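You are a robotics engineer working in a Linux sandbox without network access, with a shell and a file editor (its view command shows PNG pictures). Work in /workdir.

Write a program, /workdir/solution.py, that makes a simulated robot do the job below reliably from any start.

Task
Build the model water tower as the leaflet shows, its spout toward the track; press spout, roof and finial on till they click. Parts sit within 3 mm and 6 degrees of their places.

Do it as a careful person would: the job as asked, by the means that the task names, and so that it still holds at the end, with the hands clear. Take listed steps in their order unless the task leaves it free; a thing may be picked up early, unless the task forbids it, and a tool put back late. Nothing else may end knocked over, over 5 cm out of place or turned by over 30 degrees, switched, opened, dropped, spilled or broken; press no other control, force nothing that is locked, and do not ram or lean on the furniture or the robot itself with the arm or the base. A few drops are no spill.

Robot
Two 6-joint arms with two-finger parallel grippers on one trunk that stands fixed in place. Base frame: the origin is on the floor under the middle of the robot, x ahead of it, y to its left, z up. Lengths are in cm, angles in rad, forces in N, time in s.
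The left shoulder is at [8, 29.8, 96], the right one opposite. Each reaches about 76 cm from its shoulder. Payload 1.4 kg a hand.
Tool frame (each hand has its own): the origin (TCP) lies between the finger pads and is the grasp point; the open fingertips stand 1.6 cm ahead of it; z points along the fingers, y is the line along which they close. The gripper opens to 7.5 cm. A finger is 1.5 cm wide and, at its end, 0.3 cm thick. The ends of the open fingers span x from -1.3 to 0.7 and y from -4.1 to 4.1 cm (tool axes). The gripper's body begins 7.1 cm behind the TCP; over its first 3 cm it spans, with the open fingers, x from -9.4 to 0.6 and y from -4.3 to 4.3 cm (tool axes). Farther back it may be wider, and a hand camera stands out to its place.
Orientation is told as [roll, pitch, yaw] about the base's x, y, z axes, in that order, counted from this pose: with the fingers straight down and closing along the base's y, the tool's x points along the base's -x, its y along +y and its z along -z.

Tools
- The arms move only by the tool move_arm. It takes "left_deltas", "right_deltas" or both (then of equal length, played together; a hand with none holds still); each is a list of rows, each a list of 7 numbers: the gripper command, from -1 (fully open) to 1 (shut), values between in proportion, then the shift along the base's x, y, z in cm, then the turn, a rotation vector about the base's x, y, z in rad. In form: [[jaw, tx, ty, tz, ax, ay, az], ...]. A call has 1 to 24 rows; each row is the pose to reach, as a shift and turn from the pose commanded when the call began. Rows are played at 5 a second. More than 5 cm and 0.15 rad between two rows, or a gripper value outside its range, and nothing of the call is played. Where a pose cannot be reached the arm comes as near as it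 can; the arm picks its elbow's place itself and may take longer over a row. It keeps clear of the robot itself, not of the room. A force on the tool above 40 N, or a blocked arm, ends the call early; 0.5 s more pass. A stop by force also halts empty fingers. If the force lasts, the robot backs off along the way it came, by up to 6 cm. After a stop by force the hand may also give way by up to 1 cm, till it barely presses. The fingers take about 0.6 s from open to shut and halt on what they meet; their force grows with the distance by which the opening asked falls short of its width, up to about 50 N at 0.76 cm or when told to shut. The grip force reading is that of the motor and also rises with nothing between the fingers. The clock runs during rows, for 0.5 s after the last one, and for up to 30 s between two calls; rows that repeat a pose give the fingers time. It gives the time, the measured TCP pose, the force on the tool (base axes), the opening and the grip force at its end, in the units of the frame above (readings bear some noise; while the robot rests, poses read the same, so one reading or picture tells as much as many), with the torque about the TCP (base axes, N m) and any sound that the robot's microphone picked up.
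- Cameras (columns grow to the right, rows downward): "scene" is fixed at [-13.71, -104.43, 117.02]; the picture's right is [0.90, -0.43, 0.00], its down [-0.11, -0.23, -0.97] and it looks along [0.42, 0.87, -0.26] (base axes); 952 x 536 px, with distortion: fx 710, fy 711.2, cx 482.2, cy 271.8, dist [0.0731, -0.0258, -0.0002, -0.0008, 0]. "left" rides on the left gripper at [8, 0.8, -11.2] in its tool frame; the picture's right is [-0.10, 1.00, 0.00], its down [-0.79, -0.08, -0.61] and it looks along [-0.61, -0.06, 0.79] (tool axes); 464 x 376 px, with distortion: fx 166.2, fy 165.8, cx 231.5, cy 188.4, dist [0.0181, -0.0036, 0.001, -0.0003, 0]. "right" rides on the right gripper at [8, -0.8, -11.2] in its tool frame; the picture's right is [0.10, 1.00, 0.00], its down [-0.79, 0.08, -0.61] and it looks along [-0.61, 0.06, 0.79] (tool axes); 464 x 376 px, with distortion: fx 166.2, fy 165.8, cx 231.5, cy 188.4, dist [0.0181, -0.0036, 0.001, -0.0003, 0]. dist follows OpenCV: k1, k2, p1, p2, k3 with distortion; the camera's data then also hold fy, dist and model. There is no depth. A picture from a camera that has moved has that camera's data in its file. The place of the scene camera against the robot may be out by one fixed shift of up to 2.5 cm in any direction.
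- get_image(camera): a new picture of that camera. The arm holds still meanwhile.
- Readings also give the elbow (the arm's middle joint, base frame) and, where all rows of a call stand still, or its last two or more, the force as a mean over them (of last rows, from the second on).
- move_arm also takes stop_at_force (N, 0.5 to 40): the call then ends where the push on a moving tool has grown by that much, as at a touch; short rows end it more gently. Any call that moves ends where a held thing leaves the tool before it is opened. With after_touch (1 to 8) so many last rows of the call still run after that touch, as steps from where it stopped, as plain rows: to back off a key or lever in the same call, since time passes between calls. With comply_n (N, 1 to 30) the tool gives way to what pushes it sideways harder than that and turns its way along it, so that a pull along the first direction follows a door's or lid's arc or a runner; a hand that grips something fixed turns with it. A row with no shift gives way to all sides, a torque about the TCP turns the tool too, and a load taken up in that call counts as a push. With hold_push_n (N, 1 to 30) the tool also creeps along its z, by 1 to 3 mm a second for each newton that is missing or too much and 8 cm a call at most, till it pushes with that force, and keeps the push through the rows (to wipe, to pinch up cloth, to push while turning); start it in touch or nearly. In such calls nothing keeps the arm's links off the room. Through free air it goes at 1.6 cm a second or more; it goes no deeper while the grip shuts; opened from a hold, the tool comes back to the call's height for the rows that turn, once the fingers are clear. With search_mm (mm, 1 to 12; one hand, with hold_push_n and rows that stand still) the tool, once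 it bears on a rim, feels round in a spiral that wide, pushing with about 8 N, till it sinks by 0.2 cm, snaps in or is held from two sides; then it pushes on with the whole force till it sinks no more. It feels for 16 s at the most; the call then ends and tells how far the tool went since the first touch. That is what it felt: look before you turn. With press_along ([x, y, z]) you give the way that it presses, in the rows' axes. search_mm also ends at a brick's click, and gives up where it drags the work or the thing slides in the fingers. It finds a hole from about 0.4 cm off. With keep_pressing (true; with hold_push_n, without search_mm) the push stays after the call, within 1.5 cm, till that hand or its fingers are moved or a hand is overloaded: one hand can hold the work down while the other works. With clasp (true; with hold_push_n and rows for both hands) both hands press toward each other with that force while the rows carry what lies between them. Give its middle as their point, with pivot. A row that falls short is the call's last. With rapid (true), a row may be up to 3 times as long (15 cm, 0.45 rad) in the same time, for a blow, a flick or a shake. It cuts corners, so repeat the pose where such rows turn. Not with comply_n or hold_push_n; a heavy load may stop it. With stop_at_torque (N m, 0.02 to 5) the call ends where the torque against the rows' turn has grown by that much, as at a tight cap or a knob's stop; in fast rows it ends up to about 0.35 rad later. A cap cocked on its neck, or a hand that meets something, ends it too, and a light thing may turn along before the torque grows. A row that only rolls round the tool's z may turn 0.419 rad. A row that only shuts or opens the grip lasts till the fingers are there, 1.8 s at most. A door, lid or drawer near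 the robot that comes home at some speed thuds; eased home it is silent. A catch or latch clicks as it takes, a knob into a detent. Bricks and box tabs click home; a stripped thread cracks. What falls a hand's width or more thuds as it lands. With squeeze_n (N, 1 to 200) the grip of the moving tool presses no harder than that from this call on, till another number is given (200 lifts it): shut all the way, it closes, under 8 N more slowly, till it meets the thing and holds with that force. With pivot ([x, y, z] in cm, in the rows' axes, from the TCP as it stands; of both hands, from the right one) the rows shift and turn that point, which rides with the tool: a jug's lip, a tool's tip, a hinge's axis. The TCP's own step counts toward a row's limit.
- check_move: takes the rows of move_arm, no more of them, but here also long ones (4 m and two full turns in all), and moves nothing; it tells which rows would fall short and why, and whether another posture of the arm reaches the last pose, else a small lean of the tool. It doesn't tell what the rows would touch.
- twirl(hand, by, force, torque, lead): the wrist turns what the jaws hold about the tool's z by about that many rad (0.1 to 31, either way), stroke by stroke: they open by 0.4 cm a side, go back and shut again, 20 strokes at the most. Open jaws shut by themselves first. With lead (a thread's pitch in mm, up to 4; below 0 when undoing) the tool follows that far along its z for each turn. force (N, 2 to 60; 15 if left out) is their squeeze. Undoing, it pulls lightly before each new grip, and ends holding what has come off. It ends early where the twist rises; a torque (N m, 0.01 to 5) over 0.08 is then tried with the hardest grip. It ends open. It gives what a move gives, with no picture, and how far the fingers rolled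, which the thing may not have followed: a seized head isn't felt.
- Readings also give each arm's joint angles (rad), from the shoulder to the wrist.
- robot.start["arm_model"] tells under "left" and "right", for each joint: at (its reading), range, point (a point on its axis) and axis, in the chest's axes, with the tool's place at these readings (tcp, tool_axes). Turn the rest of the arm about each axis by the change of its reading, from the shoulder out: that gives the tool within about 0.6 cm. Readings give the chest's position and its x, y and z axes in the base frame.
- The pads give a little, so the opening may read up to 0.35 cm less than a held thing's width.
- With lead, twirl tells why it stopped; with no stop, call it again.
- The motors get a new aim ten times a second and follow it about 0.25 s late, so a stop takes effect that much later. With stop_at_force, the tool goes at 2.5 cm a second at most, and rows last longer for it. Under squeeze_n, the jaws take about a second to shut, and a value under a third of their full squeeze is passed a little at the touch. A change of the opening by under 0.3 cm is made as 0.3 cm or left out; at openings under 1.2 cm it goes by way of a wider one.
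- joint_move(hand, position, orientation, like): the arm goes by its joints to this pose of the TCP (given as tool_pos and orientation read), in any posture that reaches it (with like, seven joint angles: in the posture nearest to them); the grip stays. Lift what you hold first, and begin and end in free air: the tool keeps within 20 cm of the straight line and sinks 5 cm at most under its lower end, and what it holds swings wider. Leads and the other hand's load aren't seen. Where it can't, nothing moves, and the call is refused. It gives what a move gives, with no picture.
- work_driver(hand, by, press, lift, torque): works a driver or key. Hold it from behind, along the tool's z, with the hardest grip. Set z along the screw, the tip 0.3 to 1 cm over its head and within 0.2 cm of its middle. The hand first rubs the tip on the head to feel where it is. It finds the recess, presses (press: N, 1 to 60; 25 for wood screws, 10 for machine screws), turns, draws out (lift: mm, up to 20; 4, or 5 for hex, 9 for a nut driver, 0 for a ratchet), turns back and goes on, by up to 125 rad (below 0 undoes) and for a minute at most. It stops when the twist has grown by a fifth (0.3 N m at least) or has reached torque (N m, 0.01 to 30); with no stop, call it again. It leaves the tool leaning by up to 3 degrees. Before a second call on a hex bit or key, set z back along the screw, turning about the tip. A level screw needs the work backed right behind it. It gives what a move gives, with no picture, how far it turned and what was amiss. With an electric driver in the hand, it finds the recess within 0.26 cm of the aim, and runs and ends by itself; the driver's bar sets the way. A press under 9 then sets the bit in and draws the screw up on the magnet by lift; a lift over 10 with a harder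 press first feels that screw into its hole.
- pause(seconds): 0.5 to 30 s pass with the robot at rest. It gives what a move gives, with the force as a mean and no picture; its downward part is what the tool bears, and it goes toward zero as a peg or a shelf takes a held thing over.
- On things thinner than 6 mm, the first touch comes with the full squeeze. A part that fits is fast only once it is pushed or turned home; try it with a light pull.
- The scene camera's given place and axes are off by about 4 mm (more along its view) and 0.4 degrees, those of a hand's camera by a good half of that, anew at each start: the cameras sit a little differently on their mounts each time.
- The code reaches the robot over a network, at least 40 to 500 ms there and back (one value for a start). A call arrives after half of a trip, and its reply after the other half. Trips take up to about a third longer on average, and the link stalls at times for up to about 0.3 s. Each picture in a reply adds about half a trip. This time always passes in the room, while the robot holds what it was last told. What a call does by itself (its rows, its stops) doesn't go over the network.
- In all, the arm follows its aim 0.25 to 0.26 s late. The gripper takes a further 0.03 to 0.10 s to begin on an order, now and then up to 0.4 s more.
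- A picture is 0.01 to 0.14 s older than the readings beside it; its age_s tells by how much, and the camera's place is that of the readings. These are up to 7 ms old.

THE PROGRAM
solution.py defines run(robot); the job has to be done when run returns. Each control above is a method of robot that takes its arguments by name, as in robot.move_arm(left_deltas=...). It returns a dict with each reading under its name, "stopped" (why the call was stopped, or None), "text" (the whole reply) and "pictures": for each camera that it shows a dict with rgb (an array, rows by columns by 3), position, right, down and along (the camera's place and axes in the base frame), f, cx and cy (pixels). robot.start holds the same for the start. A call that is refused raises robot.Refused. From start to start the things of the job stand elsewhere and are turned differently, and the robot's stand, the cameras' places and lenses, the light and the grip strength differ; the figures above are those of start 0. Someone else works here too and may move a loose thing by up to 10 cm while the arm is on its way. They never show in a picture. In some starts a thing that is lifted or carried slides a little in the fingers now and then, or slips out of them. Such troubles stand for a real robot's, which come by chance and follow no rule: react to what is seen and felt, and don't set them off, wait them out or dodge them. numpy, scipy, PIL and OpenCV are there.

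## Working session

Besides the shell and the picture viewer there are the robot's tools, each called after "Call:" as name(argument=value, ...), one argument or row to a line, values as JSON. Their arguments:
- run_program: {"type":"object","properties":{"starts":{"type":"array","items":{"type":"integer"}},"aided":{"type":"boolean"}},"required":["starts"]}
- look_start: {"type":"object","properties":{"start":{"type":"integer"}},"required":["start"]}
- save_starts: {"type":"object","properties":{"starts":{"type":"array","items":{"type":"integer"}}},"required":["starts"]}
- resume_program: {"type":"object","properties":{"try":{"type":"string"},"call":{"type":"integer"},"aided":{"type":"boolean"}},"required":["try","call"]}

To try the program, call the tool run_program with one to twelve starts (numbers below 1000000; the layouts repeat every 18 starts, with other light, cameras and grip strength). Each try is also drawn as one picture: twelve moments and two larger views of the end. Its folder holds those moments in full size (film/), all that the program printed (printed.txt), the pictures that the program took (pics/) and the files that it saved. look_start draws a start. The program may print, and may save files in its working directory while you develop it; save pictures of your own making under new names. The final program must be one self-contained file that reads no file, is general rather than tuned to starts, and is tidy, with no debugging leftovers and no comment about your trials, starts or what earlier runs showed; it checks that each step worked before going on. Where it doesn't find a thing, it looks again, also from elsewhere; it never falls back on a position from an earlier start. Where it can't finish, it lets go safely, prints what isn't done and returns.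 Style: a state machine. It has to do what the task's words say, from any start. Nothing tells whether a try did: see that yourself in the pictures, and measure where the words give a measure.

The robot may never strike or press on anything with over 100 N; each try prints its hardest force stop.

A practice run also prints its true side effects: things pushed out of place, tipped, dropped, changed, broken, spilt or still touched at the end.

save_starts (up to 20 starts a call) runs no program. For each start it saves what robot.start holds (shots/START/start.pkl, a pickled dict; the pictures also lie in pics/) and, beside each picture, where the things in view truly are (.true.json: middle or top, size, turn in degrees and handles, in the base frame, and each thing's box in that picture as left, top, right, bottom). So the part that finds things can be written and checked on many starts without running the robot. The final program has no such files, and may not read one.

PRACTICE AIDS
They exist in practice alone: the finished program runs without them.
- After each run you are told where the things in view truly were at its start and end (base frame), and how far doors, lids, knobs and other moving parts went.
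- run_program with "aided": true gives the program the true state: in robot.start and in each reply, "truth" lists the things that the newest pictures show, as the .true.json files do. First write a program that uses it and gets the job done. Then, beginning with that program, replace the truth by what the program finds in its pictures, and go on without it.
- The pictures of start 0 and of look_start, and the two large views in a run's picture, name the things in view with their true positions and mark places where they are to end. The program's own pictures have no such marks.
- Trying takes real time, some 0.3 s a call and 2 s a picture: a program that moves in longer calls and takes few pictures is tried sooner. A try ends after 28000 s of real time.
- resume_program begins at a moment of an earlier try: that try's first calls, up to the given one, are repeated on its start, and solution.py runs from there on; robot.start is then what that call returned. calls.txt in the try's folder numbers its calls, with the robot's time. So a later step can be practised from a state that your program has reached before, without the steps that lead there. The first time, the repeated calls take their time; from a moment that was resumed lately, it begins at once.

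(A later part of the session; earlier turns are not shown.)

```bash
cd /workdir; cat src/h_find.py
```

```text
from g_grasp import *
from scipy.spatial.transform import Rotation

# ----------------------------------------------------------------------------
# Finding things: colours propose poses, edges confirm them
# ----------------------------------------------------------------------------
TONES = np.array([[1 / 3, 1, -0.5], [1 / 3, 0, 1], [1 / 3, -1, -0.5]], np.float32)


def tones(rgb):
    """Lightness, warmth and greenness, on scales that light and exposure only shift."""
    return np.log(np.asarray(rgb, np.float32) + 8) @ TONES


def misfit(seen, expected, shade, cast=0.035):
    """From 0 to 1: how unlike the tones seen are those expected, allowing that much for shade and colour cast."""
    off, cast = seen - expected, cast + 0.1 * np.abs(expected[..., 1])
    d = (off[..., 0] / shade) ** 2 + (off[..., 1] / cast) ** 2 + (2 * off[..., 2] / cast) ** 2
    return d / (d + 4)


def local_median(image, window):
    """The median of an image of tones, about zero, over so many pixels each way."""
    coded = np.clip(image[::2, ::2] * [80, 160, 320] + 128.5, 0, 255).astype(np.uint8)
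    median = (cv2.medianBlur(coded, 2 * min(60, int(window / 4) + 1) + 1) - 128.0) / [80, 160, 320]
    return cv2.resize(median.astype(np.float32), image.shape[1::-1])


class Tints:
    """A view's tones, and for each pixel how strange it is beside the known scene and beside its surroundings.
    size (cm) is that of the largest thing that is looked for."""

    def __init__(self, view, scene, hands, size):
        self.view = view
        uv = np.mgrid[0.5:view.size[0]:2, 0.5:view.size[1]:2].T
        rays, ground = view.rays(uv).reshape(-1, 3), view.on_level(uv, TABLE_Z)
        depth, colour, normal = cast_scene(scene, self.eye, rays)
        for shape, T, grow in hands:
            depth[np.isfinite(shape.cast(T, self.eye, rays, grow + 0.1)[0])] = 0
        self.depth, level = depth.reshape(uv.shape[:2]), tones(TABLE_GREY)
        expected = tones(shaded(np.where(np.isnan(colour), TABLE_GREY, colour), normal)).reshape(ground.shape)
        seen, free = tones(view.smooth), self.depth > 0
        small = cv2.resize(seen, free.shape[::-1], interpolation=cv2.INTER_AREA)
        table = (small - expected)[free & (np.abs(ground[..., :2] - [43, 3]) < [23, 38]).all(-1)]
        table = table if len(table) > 300 else (small - expected)[free]
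        white = np.median(table[table[:, 1] < np.percentile(table[:, 1], 60)], 0)
        off, window = small - expected - white, 1.2 * size * self.scale
        light = (white + local_median(off * (free & (np.abs(off[..., 1]) < 0.15))[..., None], window)).astype(np.float32)
        self.small = small - light
        self.strange = misfit(self.small, level + local_median((self.small - level) * free[..., None], window), 0.13)
        shade = np.where(np.abs(expected - level).max(-1) < 0.01, np.float32(0.13), np.float32(0.3))
        for step in ((0, 0), (0, 1), (0, -1), (1, 0), (-1, 0)):
            shifted_scene = np.roll(expected, step, (0, 1)), np.roll(shade, step, (0, 1))
            self.strange = np.minimum(self.strange, misfit(self.small, *shifted_scene))
        self.layers = np.dstack([seen - cv2.resize(light, view.size), cv2.resize(self.strange, view.size)])
        du, dv = view.du / (view.smooth + 20), view.dv / (view.smooth + 20)
        grain = np.dstack([(du * du - dv * dv).sum(2), 2 * (du * dv).sum(2)])
        self.ridges = cv2.GaussianBlur(grain / ((du * du + dv * dv).sum(2, keepdims=True) + 0.004), (0, 0), 1.1)

    @property
    def eye(self):
        return self.view.T[:3, 3]

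    @property
    def scale(self):
        """Pixels for a centimetre on the table."""
        return self.view.focal[0] / max(self.eye[2] - TABLE_Z, 12)

    def shows(self, points):
        """The points' pixels, and whether each is in sight."""
        uv = self.view.project(points)
        depth = lookup(self.depth, uv / 2 - 0.25, cv2.INTER_NEAREST)
        return uv, self.view.inside(uv, 0) & (depth > np.linalg.norm(points - self.eye, axis=-1) - 0.3)

    def blobs(self, colour, radius, points):
        """How much each point looks like the middle of a patch of that colour and radius."""
        gain = self.strange - np.minimum(misfit(self.small, tones(colour), 0.25),
                                         misfit(self.small, tones(np.multiply(colour, 0.5)), 0.3, 0.06))
        gain = np.maximum(gain, -0.1) * (self.depth > 0)
        uv, shown = self.shows(points)
        return lookup(cv2.GaussianBlur(gain.astype(np.float32), (0, 0), 0.25 * radius * self.scale), uv / 2 - 0.25) * shown

    def agreement(self, part, poses):
        """For each pose: how much better the part explains the pixels that it covers, and how many those are."""
        points, normals, colours = part.speckles
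        turns = poses[:, :3, :3].transpose(0, 2, 1)
        points, normals = points @ turns + poses[:, None, :3, 3], normals @ turns
        back = self.eye - points
        cover = (normals * back).sum(-1) * self.view.focal.prod() / (back * back).sum(-1) ** 1.5
        which, speckle = np.nonzero(cover > 0)
        uv, shown = self.shows(points[which, speckle])
        cover, layers = cover[which, speckle] * shown, lookup(self.layers, uv)
        facing = unit(normals[which, speckle])
        steep = np.minimum(1 - facing[:, 2], 1)
        gain = layers[:, 3] - misfit(layers[:, :3], tones(shaded(colours[speckle], facing)), 0.22 + 0.15 * steep,
                                     0.035 + 0.05 * steep)
        return np.array([np.bincount(which, weights, len(poses)) for weights in (gain * cover, cover)])

    def alignment(self, edges, poses):
        """For each pose: how many of the edges run along ridges of the picture."""
        step = len(edges.local) // 70 + 1
        uv = self.view.project(edges.local[::step] @ poses[:, :3, :3].transpose(0, 2, 1) + poses[:, None, :3, 3])
        nu, nv = edges.normals[::step].T
        along = (lookup(self.ridges, uv) * np.column_stack([nu * nu - nv * nv, 2 * nu * nv])).sum(-1)
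        return (along * self.view.inside(uv)) @ edges.weights[::step] * step


def agreement(tints, part, poses):
    return np.hstack([sum(tint.agreement(part, poses[i:i + 500]) for tint in tints) for i in range(0, len(poses), 500)])


def refine(tints, part, T, cov, rng, ground=None):
    """The pose near T, within the spread cov about the part's middle, whose colours and outline agree best."""
    root, centre = np.linalg.cholesky(cov + 1e-12 * np.eye(6)), part.shape.centre
    cover, outlines = agreement(tints, part, T[None])[1, 0], []
    for tint in tints:
        edges = Edges(tint.view, part.shape, T)
        edges.weights *= tint.shows(apply(T, edges.local))[1]
        outlines.append(edges)
    best = np.vstack([np.zeros(6), rng.normal(size=(249, 6)) * rng.uniform(0.4, 1.2, (249, 1))])
    for _ in range(8):
        nudges = best @ root.T
        poses = np.tile(np.eye(4), (len(best), 1, 1))
        poses[:, :3, :3] = Rotation.from_rotvec(nudges[:, 3:]).as_matrix() @ T[:3, :3]
        poses[:, :3, 3] = apply(T, centre) + nudges[:, :3] - poses[:, :3, :3] @ centre
        score = agreement(tints, part, poses)[0] - 0.004 * cover * (best ** 2).sum(1)
        score += 12 * sum(tint.alignment(edges, poses) for tint, edges in zip(tints, outlines))
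        if ground:
            score -= 0.4 * cover * np.maximum(ground.lift(part, poses) - 0.1, 0)
        order = np.argsort(-score)[:20]
        elite = best[order]
        scatter = np.linalg.cholesky(0.7 * np.cov(elite.T) + 1e-4 * np.eye(6))
        best = np.vstack([elite, np.repeat(elite[:10], 10, 0) + rng.normal(size=(100, 6)) @ scatter.T])
    return poses[order[0]]


class Finder(Mover):
    def tints(self, views, size, but=()):
        found = []
        for view in views:
            with self.recalling(view):
                found.append(Tints(view, self.scene(but), self.hands(view.arm), size))
        return found

    def clearest(self, tints, point, count):
        """So many of the views that show the point's surroundings, the nearest first; with no count, all views."""
        around = point + 1.5 * np.vstack([np.eye(3), -np.eye(3)[:2]])
        merits = [(tint.shows(around)[1].mean() / norm(point - tint.eye) ** 2, tint) for tint in tints]
        return [tint for merit, tint in sorted(merits, key=lambda pair: -pair[0])[:count] if merit > 0 or not count]

    def suspects(self, part, tints, ground):
        """For each place where the part's colour shows: the views of it, and likely poses there, the best first."""
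        points, normals, colours = part.speckles
        main = (colours == part.shape.colours[0]).all(1)
        areas = np.linalg.norm(normals[main], axis=1)
        anchor, radius = areas @ points[main] / areas.sum(), math.sqrt(areas.sum() / 16)
        rests = [shifted(T, -apply(T, anchor) * [1, 1, 0]) for T, _ in part.rests]
        rises = {round(apply(T, anchor)[2] / 1.5) * 1.5 or 0.8 for T in rests}
        spots = np.array([ground.points + rise * Z for rise in rises])
        heat = sum(tint.blobs(part.shape.colours[0], radius, spots) for tint in tints).max(0)
        if part.pinches and self.leaflet.T is not None:
            across, behind, _ = apply(inv(self.leaflet.T), ground.points).transpose(2, 0, 1)
            heat[(behind > -1.5) & (np.abs(across) < 22)] = 0
        steps = (0.2 * radius + 0.15) * np.vstack([np.zeros(3), ring(1, 0, 6), ring(2, 0, 12)])
        found, hottest = [], abs(heat.max())
        while len(found) < 6 and heat.max() > 0.25 * hottest:
            peak = ground.points[np.unravel_index(heat.argmax(), heat.shape)]
            heat[np.linalg.norm((ground.points - peak)[..., :2], axis=-1) < 1.5 * radius + 1.5] = 0
            seeing, seeds = self.clearest(tints, peak + Z, 3 if part.pinches else None), []
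            for rest in rests if seeing else []:
                yaws = np.arange(0, 2 * np.pi / (len(part.twins) if abs(rest[2, 2]) > 0.99 else 1) - 0.01, np.pi / 10)
                if part.faces_robot:
                    yaws = np.linspace(-0.6, 0.6, 5) - np.pi / 2
                poses = np.array([at(*(peak + step)[:2], 0, yaw) @ rest for yaw in yaws for step in steps])
                poses[:, 2, 3] += ground.lift(part, poses)
                score = agreement(seeing, part, poses)[0].reshape(len(yaws), -1)
                top = score.max(1) * (1.3 if rest[2, 2] > 0.9 else 1)
                seeds += [(top[i], poses[i * len(steps) + score[i].argmax()])
                          for i in np.flatnonzero((top >= np.roll(top, 1)) & (top >= np.roll(top, -1)))]
            found.append((seeing, [T for _, T in sorted(seeds, key=lambda seed: -seed[0])]))
        return found

    def confirm(self, body, tints):
        """Fits the body to the views in turn. Gives the share of its edges that were found, and a weight of evidence."""
        fits = []
        for tint in tints:
            with self.recalling(tint.view):
                cov = self.sighting(tint.view, body, body.centre)[1]
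                vague = math.sqrt(np.trace(cov[:3, :3])) > 0.8
                hint = (refine([tint], body.part, body.pose, cov, self.rng), spread(0.5, 0.04)) if vague else None
                fits.append(self.measure(tint.view, body, hint))
        found, count = sum(fit.count * fit.match * (1 if fit.good else 0.6) for fit in fits), sum(fit.count for fit in fits)
        gain, cover = agreement(tints, body.part, body.pose[None])[:, 0]
        self.notes.append((round(found - 0.3 * count + 0.05 * gain), body.name, body.centre, body.T[:3, 2], " ".join("%.2f/%.0f%s" % (f.match, f.count, "" if f.good else "!") for f in fits)))  #DBG
        return found / (count + 5) * (gain > 0.03 * cover), found - 0.3 * count + 0.05 * gain

    def ground(self, body, area):
        """What the body may lie on within the area (two corners)."""
        under = self.landmarks + self.stack(self.footing)[1:] if body.part.pinches else []
        return Ground([(each.shape, each.T) for each in self.known(self.stack(body)) if each in under], *area)

    def beneath(self, body):
        return self.ground(body, (body.centre[:2] - body.shape.radius, body.centre[:2] + body.shape.radius))

    def weigh(self, body, tints, trust, finds):
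        """Tries the body's pose against the views, and adds what comes of it to the finds if it is borne out.
        Then returns to the first of the finds, which is the state before the search. Gives the weight of evidence."""
        match, merit = self.confirm(body, tints) if tints else (0, 0)
        merit *= trust * (0.3 if any(norm(body.centre - decoy) < 2 for decoy in body.decoys) else 1)
        if match > 0.38 and (body.holder or self.beneath(body).lift(body.part, body.T[None])[0] > -1.5):
            finds.append((merit, self.snapshot()))
        self.restore(finds[0][1])
        return merit

    def adopt(self, finds):
        merit, best = max(finds, key=lambda find: find[0])
        [print("      found" if merit else "      NOT found", *note) for note in sorted(self.notes, key=lambda n: -n[0])[:2 * (len(self.notes) > 0 and "rack" not in self.notes[0][1] and self.notes[0][1] not in ("footing", "leaflet"))]]  #DBG
        self.restore(best)
        return merit > 0

    def locate_held(self, body, views):
        """Looks for the held body, which may have slid along the pads and swung about them."""
        arm, finds, tints = body.holder, [(0.0, self.snapshot())], self.tints(views, 7, [body])
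        self.notes = []  #DBG
        slid = turned(arm.tool[:3, :3]) @ (9 * SLIPPED + spread(0.15, 0.02)) @ turned(arm.tool[:3, :3]).T
        self.weigh(body, tints, 1.1, finds)
        print("      believed", *self.notes[0])  #DBG
        for swing in (0, 0, -0.3, 0.3, -0.6, 0.6, -1, 1, -1.5, 1.5):
            T = refine(tints, body.part, arm.tool @ pose(rot(swing * Y)) @ body.T, slid, self.rng)
            self.put(body, inv(arm.tool) @ T, spread([0.3, 0.15, 0.3], 0.06), arm)
            self.weigh(body, tints, 1, finds)
        return self.adopt(finds)

    def locate(self, body, views, area, seat=None):
        """Looks for the body where it is believed to be, in its seat, and within the area; tells whether it is found."""
        part, finds, tried = body.part, [(0.0, self.snapshot())], []
        self.notes = []  #DBG
        tints, ground = self.tints(views, 7 if part.pinches else 22, self.stack(body)), self.ground(body, area)
        if body.T is not None:
            self.weigh(body, self.clearest(tints, body.centre, 4), 1.2, finds)
            print("      believed", *self.notes[:1])  #DBG
        if seat is not None:
            self.put(body, seat, spread(0.15, 0.03))
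            self.weigh(body, self.clearest(tints, body.centre, 4), 1.2, finds)
        if part.pinches:
            rough, fine = spread([0.1 * part.shape.radius + 0.1] * 2 + [0.3], 0.1), spread([0.3, 0.3, 0.2], 0.08)
        else:
            rough = spread([0.01 * part.shape.radius ** 2] * 2 + [0.01], [0.001, 0.001, 0.12])
            fine = spread([3, 3, 0.02], [0.001, 0.001, 0.1])
        places = self.suspects(part, tints, ground)
        merits = np.zeros(len(places))
        for turn, (i, (seeing, poses)) in itertools.product(range(10 if part.pinches else 4), enumerate(places)):
            weak = turn >= (2 if part.pinches else 1) and merits[i] < 0.5 * max(merit for merit, _ in finds)
            if turn >= len(poses) or weak or (turn >= 4 and merits[i] <= 0):
                continue
            T = refine(seeing, part, poses[turn], rough, self.rng, ground)
            if not any(part.alike(T, other) for other in tried):
                tried.append(T)
                self.put(body, T, fine)
                merits[i] = max(merits[i], self.weigh(body, seeing, 1.15 if T[2, 2] > 0.9 else 1, finds))
        return self.adopt(finds)

    def plug(self, body, base, T, cov):
        """Starts the body's estimate afresh, as plugged into base at the pose T."""
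        self.put(body, T, spread(0, 0))
        self.rewrite(body.slot, self.body_rates(base, T[:3, 3]), 0)
        self.loosen(body, cov)
        body.base = base

    def rest(self, body):
        """Takes in that the body rests on level ground, where that agrees with what was seen of it."""
        part, T, middle = body.part, body.T, body.centre
        ups = np.array([T[:3, :3] @ twin[:3, :3] @ rest[2, :3] for rest, _ in part.rests for twin in part.twins])
        R = turn_onto(ups[ups[:, 2].argmax()], Z) @ T[:3, :3]
        flat = pose(R, middle - R @ part.shape.centre)
        lowest, levels = apply(flat, part.shape.vertices)[:, 2].min(), self.beneath(body).points[..., 2].ravel()
        flat[2, 3] += levels[np.abs(levels - lowest).argmin()] - lowest
        noise = spread([50, 50, 0.04], [0.015, 0.015, 5])
        noise[3:, 3:] += part.round * np.outer(T[:3, 2], T[:3, 2])
        A, H, off = carry(T[:3, 3] - middle), self.body_rates(body, T[:3, 3]), gap(T, flat)
        noise = A @ noise @ A.T
        print("      rest", body.name, carry(middle - T[:3, 3]) @ off, off @ np.linalg.solve(H @ self.cov @ H.T + noise, off))  #DBG
        if off @ np.linalg.solve(H @ self.cov @ H.T + noise, off) < 12:
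            self.tie(body, None, flat, noise)

    def siding(self, view, casing):
        """The casing has fine lines all over its sides but for a plain band at its foot.
        Gives the view's evidence that it is believed the right way up (above zero) or upside down."""
        evidence = 0.0
        with self.recalling(view):
            eye, length = view.T[:3, 3], casing.shape.high[2]
            along, across = np.mgrid[0.3:0.86:0.05, -0.7:0.71:0.07]
            for face in (casing.pose @ twin for twin in casing.part.twins):
                energies, areas = [], []
                for z in (along, length - along):
                    points = apply(face, np.dstack([np.ones_like(z), across, z]))
                    rays, reach = unit(points - eye).reshape(-1, 3), np.linalg.norm(points - eye, axis=-1).ravel()
                    shown = view.inside(view.project(points)).ravel() & (rays @ face[:3, 0] < -0.45)
                    for shape, T, *_ in self.scene([casing]) + self.hands(view.arm):
                        shown &= shape.cast(T, eye, rays, 0.15)[0] > reach - 0.4
                    below, on, above = (lookup(view.rgb, view.project(points + step * face[:3, 2]), cv2.INTER_CUBIC).sum(-1)
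                                        for step in (-0.13, 0, 0.13))
                    dark = ndimage.gaussian_filter1d((below + above) / (2 * on + 1) - 1, 1.5, axis=1).ravel()
                    energies.append(np.mean(np.minimum(dark[shown] ** 2, 0.02)) if shown.mean() > 0.6 else np.nan)
                    areas.append(cv2.contourArea(view.project(points[[0, 0, -1, -1], [0, -1, -1, 0]]).astype(np.float32)))
                if np.isfinite(energies).all():
                    print("      siding", np.sqrt(energies), np.round(areas))  #DBG
                    evidence += (energies[1] - energies[0]) / sum(energies) * min(areas) / 100
        return evidence
```

```bash
cd /workdir; grep -h "TEXT" runs/02[2-7]*/log.txt | sed 's/#[0-9]* //' | sort | uniq -c | sort -rn | head -20; grep -n -B12 -A12 "heard: pop" runs/023_start69/log.txt | cut -c1-200 | head -60; grep -n "def skin" -A22 src/b_shape.py; grep -n "def distance" -A16 src/b_shape.py
```

```text
     25    TEXT heard: snap
      4    TEXT left joints allow a turn about the tool's z of: [0.0, -0.349]
      2    TEXT stopped in row 5 (left hand): the force on the tool passed its limit at 40 N (the readings are from after the stop); the commanded pose is now the measured one
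      2    TEXT stopped in row 4 (left hand): the force on the tool passed its limit at 40 N (the readings are from after the stop); the commanded pose is now the measured one
      2    TEXT left joints allow a turn about the tool's z of: [0.0, -0.175]
      1    TEXT stopped in row 6 (left hand): the force on the tool passed its limit at 40 N (the readings are from after the stop); the commanded pose is now the measured one
      1    TEXT stopped in row 3 (left hand): the force on the tool passed its limit at 40 N (the readings are from after the stop); the commanded pose is now the measured one
      1    TEXT stopped in row 1 (left hand): the held thing left the tool; the commanded pose is now the measured one
      1    TEXT left joints allow a turn about the tool's z of: [0.0, -0.524]
      1    TEXT left hand out of reach, approached as far as the arm can: row 5 (row 5: the arm can't take that pose from this posture; short by 0.7 cm and 0.0 rad)
      1    TEXT left hand out of reach, approached as far as the arm can: row 4 (row 4: joint 4 at its end (1 is at the shoulder); short by 0.3 cm and 0.0 rad)
      1    TEXT heard: pop
4886-   #1669 look r foo[0.74/88] tan[0.87/65] finial[0.64/19]
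4887-         finial err [ 0.06 -0.02  0.01] y171 t0
4888-  grasp error [-0.04  -0.07  -0.058 -0.004  0.002  0.   ]
4889-  shut 1.2 1.3 [-1.   0.3  1. ]
4890-== 1671 PRESS finial  cpu 2000
4891-     bear right 4.0 [-1.  -1.8  2.2] [-0.06  -0.11  -0.15  -0.002  0.001 -0.001]
4892-     bear right 8.0 [-0.9 -0.3  8.3] [-0.07  -0.04  -0.31  -0.003  0.004  0.002]
4893-     bear right 12.0 [ 1.3  1.3 11.8] [-0.06  -0.12  -0.54  -0.002  0.007  0.003]
4894-     bear right 16.0 [-2.8 -2.9 15.4] [-0.19   0.    -0.77  -0.002  0.01   0.   ]
4895-     bear right 20.0 [-4.  -1.2 20. ] [-0.22  -0.04  -1.17  -0.002  0.016  0.001]
4896-   #1677 TEXT heard: snap
4897-     bear right 24.0 [-2.5 -1.8 23. ] [-0.32   0.04  -1.73  -0.004  0.022  0.003]
4898:   #1678 TEXT heard: pop
4899-   #1678 TRUE MOVE platform [60.2 -0.7 81. ] [60.4 -0.2 81.1] -10.0 1
4900-   #1678 TRUE MOVE tank [60.3  0.1 83.5] [60.6  0.6 83.5] -84.0 1
4901-   #1678 TRUE MOVE spout [59.4 -5.3 82.6] [59.6 -4.8 82.7] -10.0 1
4902-   #1678 TRUE MOVE roof [60.3  0.1 87.1] [60.7  0.7 87.2] -65.0 1
4903-== 1679 RELEASE finial  cpu 2000
4904-   #1680 TRUE MOVE platform [60.4 -0.1 81.1] [60.1 -0.8 81.1] -10.0 1
4905-   #1680 TRUE MOVE tank [60.7  0.7 83.5] [60.1  0.  83.5] -84.0 1
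4906-   #1680 TRUE MOVE spout [59.6 -4.7 82.7] [59.2 -5.4 82.7] -10.0 1
4907-   #1680 TRUE MOVE roof [60.8  0.7 87.2] [60.1  0.  87.2] -65.0 1
4908-   #1681 look l foo[0.63/82] tan[0.69/128] atform[0.43/32] roof[0.76/25]
4909-   #1682 look r foo[0.76/80] tan[0.89/65] atform[0.73/91] roof[0.82/64]
4910-         roof err [ 0.16 -0.13 -0.12] y-55 t1
103:    def skin(self, spacing):
104-        """Points spread over the surface about that far apart, the corners among them."""
105-        points = [self.vertices]
106-        for vertices in self.hulls:
107-            for a, b, c in vertices[ConvexHull(vertices).simplices]:
108-                n = math.ceil(2 * max(norm(b - a), norm(c - a), norm(c - b)) / spacing)
109-                i, j = np.nonzero(np.add.outer(np.arange(n + 1), np.arange(n + 1)) <= n)
110-                points.append(a + np.outer(i / n, b - a) + np.outer(j / n, c - a))
111-        points = np.vstack(points)
112-        points = points[self.distance(np.eye(4), points) > -0.03]
113-        return points[np.unique(np.floor(points / spacing), axis=0, return_index=True)[1]]
114-
115-    def speckle(self, count):
116-        """About that many points on the outer surface, each with its normal (as long as its area) and colour."""
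117-        rng, hulls = np.random.default_rng(0), [ConvexHull(vertices) for vertices in self.hulls]
118-        shares, rows = np.sqrt([hull.area for hull in hulls]), []
119-        for hull, colour, share in zip(hulls, self.colours, shares / shares.sum()):
120-            a, b, c = hull.points[hull.simplices].transpose(1, 0, 2)
121-            areas, n = np.linalg.norm(np.cross(b - a, c - a), axis=1), 4 + round(count * share)
122-            face = np.searchsorted(np.cumsum(areas) / areas.sum(), (np.arange(8 * n) + 0.5) / (8 * n))
123-            u, v = np.sort(rng.random((2, 8 * n, 1)), 0)
124-            points, normals = u * a[face] + (v - u) * b[face] + (1 - v) * c[face], hull.equations[face, :3]
125-            outer = np.flatnonzero(self.distance(np.eye(4), points + 0.002 * normals) > 0)
170:    def distance(self, T, points):
171-        """A lower bound of each point's distance from the shape at the pose T; below zero inside."""
172-        local = (points - T[:3, 3]) @ T[:3, :3]
173-        d = np.linalg.norm(np.maximum(np.maximum(self.low - local, local - self.high), 0), axis=1)
174-        near = np.flatnonzero(d < 2 + 0.3 * self.radius)
175-        if len(near):
176-            height = self.planes[:, :3] @ local[near].T + self.planes[:, 3:]
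177-            inner = np.maximum.reduceat(height, self.first).min(0)
178-            d[near] = np.where(d[near] > 0, np.maximum(d[near], inner), inner)
179-        return d
```

```bash
cd /workdir; cat dev/u3.py; cat dev/u7.py; cat dev/lg.py; nproc; ls runs
```

```text
"""offline planning on the surveyed layouts"""
from replay import *
import time
from numpy import degrees
def load(n): return S.Up(open('/workdir/tmp/sv%d.pkl'%n,'rb')).load()
def stand(w,arm,T,width):
    arm.reads(arm.kin.forward(arm.joints(T,-1))); arm.width=width
def home(w):
    for a in w.arms: stand(w,a,S.pose(S.HAND_DOWN,[29,31*a.side,100]),7.5)
S.print=lambda *a,**k:None
if __name__=='__main__':
  for n in map(int,sys.argv[1:]):
    w=load(n); out=[]; used=[]
    for st in w.steps:
        home(w)
        b=next(b for b in w.parts if b.part is st.part and b not in used); used.append(b); t=time.process_time()
        if b.T is None: out.append(b.name+' LOST'); w.put(b,st.seat,S.spread(.1,.01)); b.base=st.base; continue
        if b.part is S.CASING and b.T[2,2]<-.5: w.reframe(b,S.pose(S.rot(np.pi*S.X),6.9*S.Z))
        if not b.base: w.rest(b)
        p=S.Plan(w,b,[],S.grips_of(b.part)); h=p.to_seat(st.seat,st.entry); t=time.process_time()-t
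        s='%s:%s %.1f'%(b.name[-6:-2],'NONE' if h is None else ''.join(x.arm.name[0] for x in h[::2]),p.cost)+(' %.0fs'%t if t>8 else '')
        w.put(b,st.seat,S.spread(.1,.01)); b.base=st.base
        if h:
            hold=h[-1]; s+=' L%.0f'%degrees(S.angle(hold.tool[:3,2],-S.Z))
            arm=hold.arm; T=S.shifted(hold.tool,(st.mouth+.3)*S.Z); stand(w,arm,T,hold.width); w.put(b,S.inv(hold.twin@hold.grip),S.spread(.1,.01),arm)
            got=[]; w.travel=lambda a,T,o=None: got.append((a,T)); t=time.process_time()
            w.watch(arm,st,[T,S.backed(hold.tool,3.5)]); eye=(got[0][1]@got[0][0].mount)[:3,3]-st.seat[:3,3]
            s+=' w%.0f/%.0f'%(S.norm(eye),time.process_time()-t)
            w.put(b,st.seat,S.spread(.1,.01)); b.base=st.base
            if st.click:
                if hold.tool[2,2]>-0.8 or b.part is S.SPOUT:
                    g=S.Plan(w,b,[],S.press_grips(b.part),0*S.Z).in_place(); hold=g and g[0]
                    s+=' P'+('NONE' if not g else hold.arm.name[0]+'%.0f'%degrees(S.angle(hold.tool[:3,2],-S.Z)))
        out.append(s)
    print(n,' | '.join(out),flush=True)
from u3 import *
globals().update({k:v for k,v in S.__dict__.items() if k not in ('print','__name__','run')})
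def ck(name,n): return S.Up(open(rundir(name)+'/ck%04d.pkl'%n,'rb')).load()[0]
def why(room,q,width,load=None):
    arm=room.arm; joints,axes,T=arm.chain(q); links=link_spheres(joints,axes,T,arm.kin.wrist_in_tool)
    hand=apply(T,HAND_POINTS+np.outer(HAND_SIDES*width/2,Y)); pts=np.vstack([hand,links[3:]]); rad=np.r_[HAND_RADII,LINK_RADII[3:]]
    r=[('table',(pts[:,2]-rad).min()-72),('wall',room.wall-(pts[:,1]+rad).max()),('self',(cdist(hand[::3],links[:10])-LINK_RADII[:10]).min()+1)]
    for i,(s,P) in enumerate(room.things):
        d=s.distance(P,pts)-rad; r.append(('%s@%s'%(np.round(s.high-s.low,1),np.round(apply(inv(T),pts[d.argmin()]),1)),d.min()))
    if len(room.spheres):
        ap=cdist(pts,room.spheres)-LINK_RADII-rad[:,None]-.5; r.append(('sph%d@%s'%(ap.min(0).argmin(),np.round(apply(inv(T),pts[ap.min(1).argmin()]),1)),ap.min()))
    return [(n,round(float(d),2)) for n,d in sorted(r,key=lambda x:x[1])[:2]]
"""python dev/lg.py 023_60 FROM TO [brief] : log between two call numbers"""
import sys,re,glob
d=glob.glob('/workdir/runs/%s'%sys.argv[1].replace('_','_start'))[0]; a,b=int(sys.argv[2]),int(sys.argv[3]); n=0; brief=sys.argv[4:]
for l in open(d+'/log.txt'):
    m=re.match(r'\s*(?:== |#)(\d+)',l)
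    if m: n=int(m.group(1))
    l=re.sub(r'array\(|np\.float64\(|\)(?=[,\]])','',l.rstrip()); l=re.sub(r'(\.\d\d)\d{4,}',r'\1',l); l=re.sub(r'  cpu \d+','',l); l=re.sub(r'(?<=\S) {2,}',' ',l); l=re.sub(r'\[ ','[',l)
    if a<=n<=b and 'joist' not in l and not (brief and re.search(r' look | err \[|hover|siding|believed|rest |grasp error|  over |review|  check|lowered|bear |shut ',l)) and not (brief==['bb'] and re.search('found|truth|CHOOSE|RECOVER|INSPECT|lean',l)): print(l[:215])
2
002_start4
003_start4
005_start4
006_start4
007_start4
008_start4
009_start4
010_start4
011_start4
012_start4
013_start4
014_start4
015_start4
016_start4
017_start0
017_start1
017_start2
017_start3
017_start4
017_start5
017_start6
017_start7
017_start8
018_start10
018_start11
018_start12
018_start13
018_start14
018_start15
018_start16
018_start17
018_start9
019_start0
019_start2
020_start0
020_start13
020_start2
020_start7
021_start13
022_start0
022_start3
022_start4
022_start7
023_start55
023_start59
023_start60
023_start62
023_start64
023_start69
024_start0
025_start0
026_start0
027_start0
```

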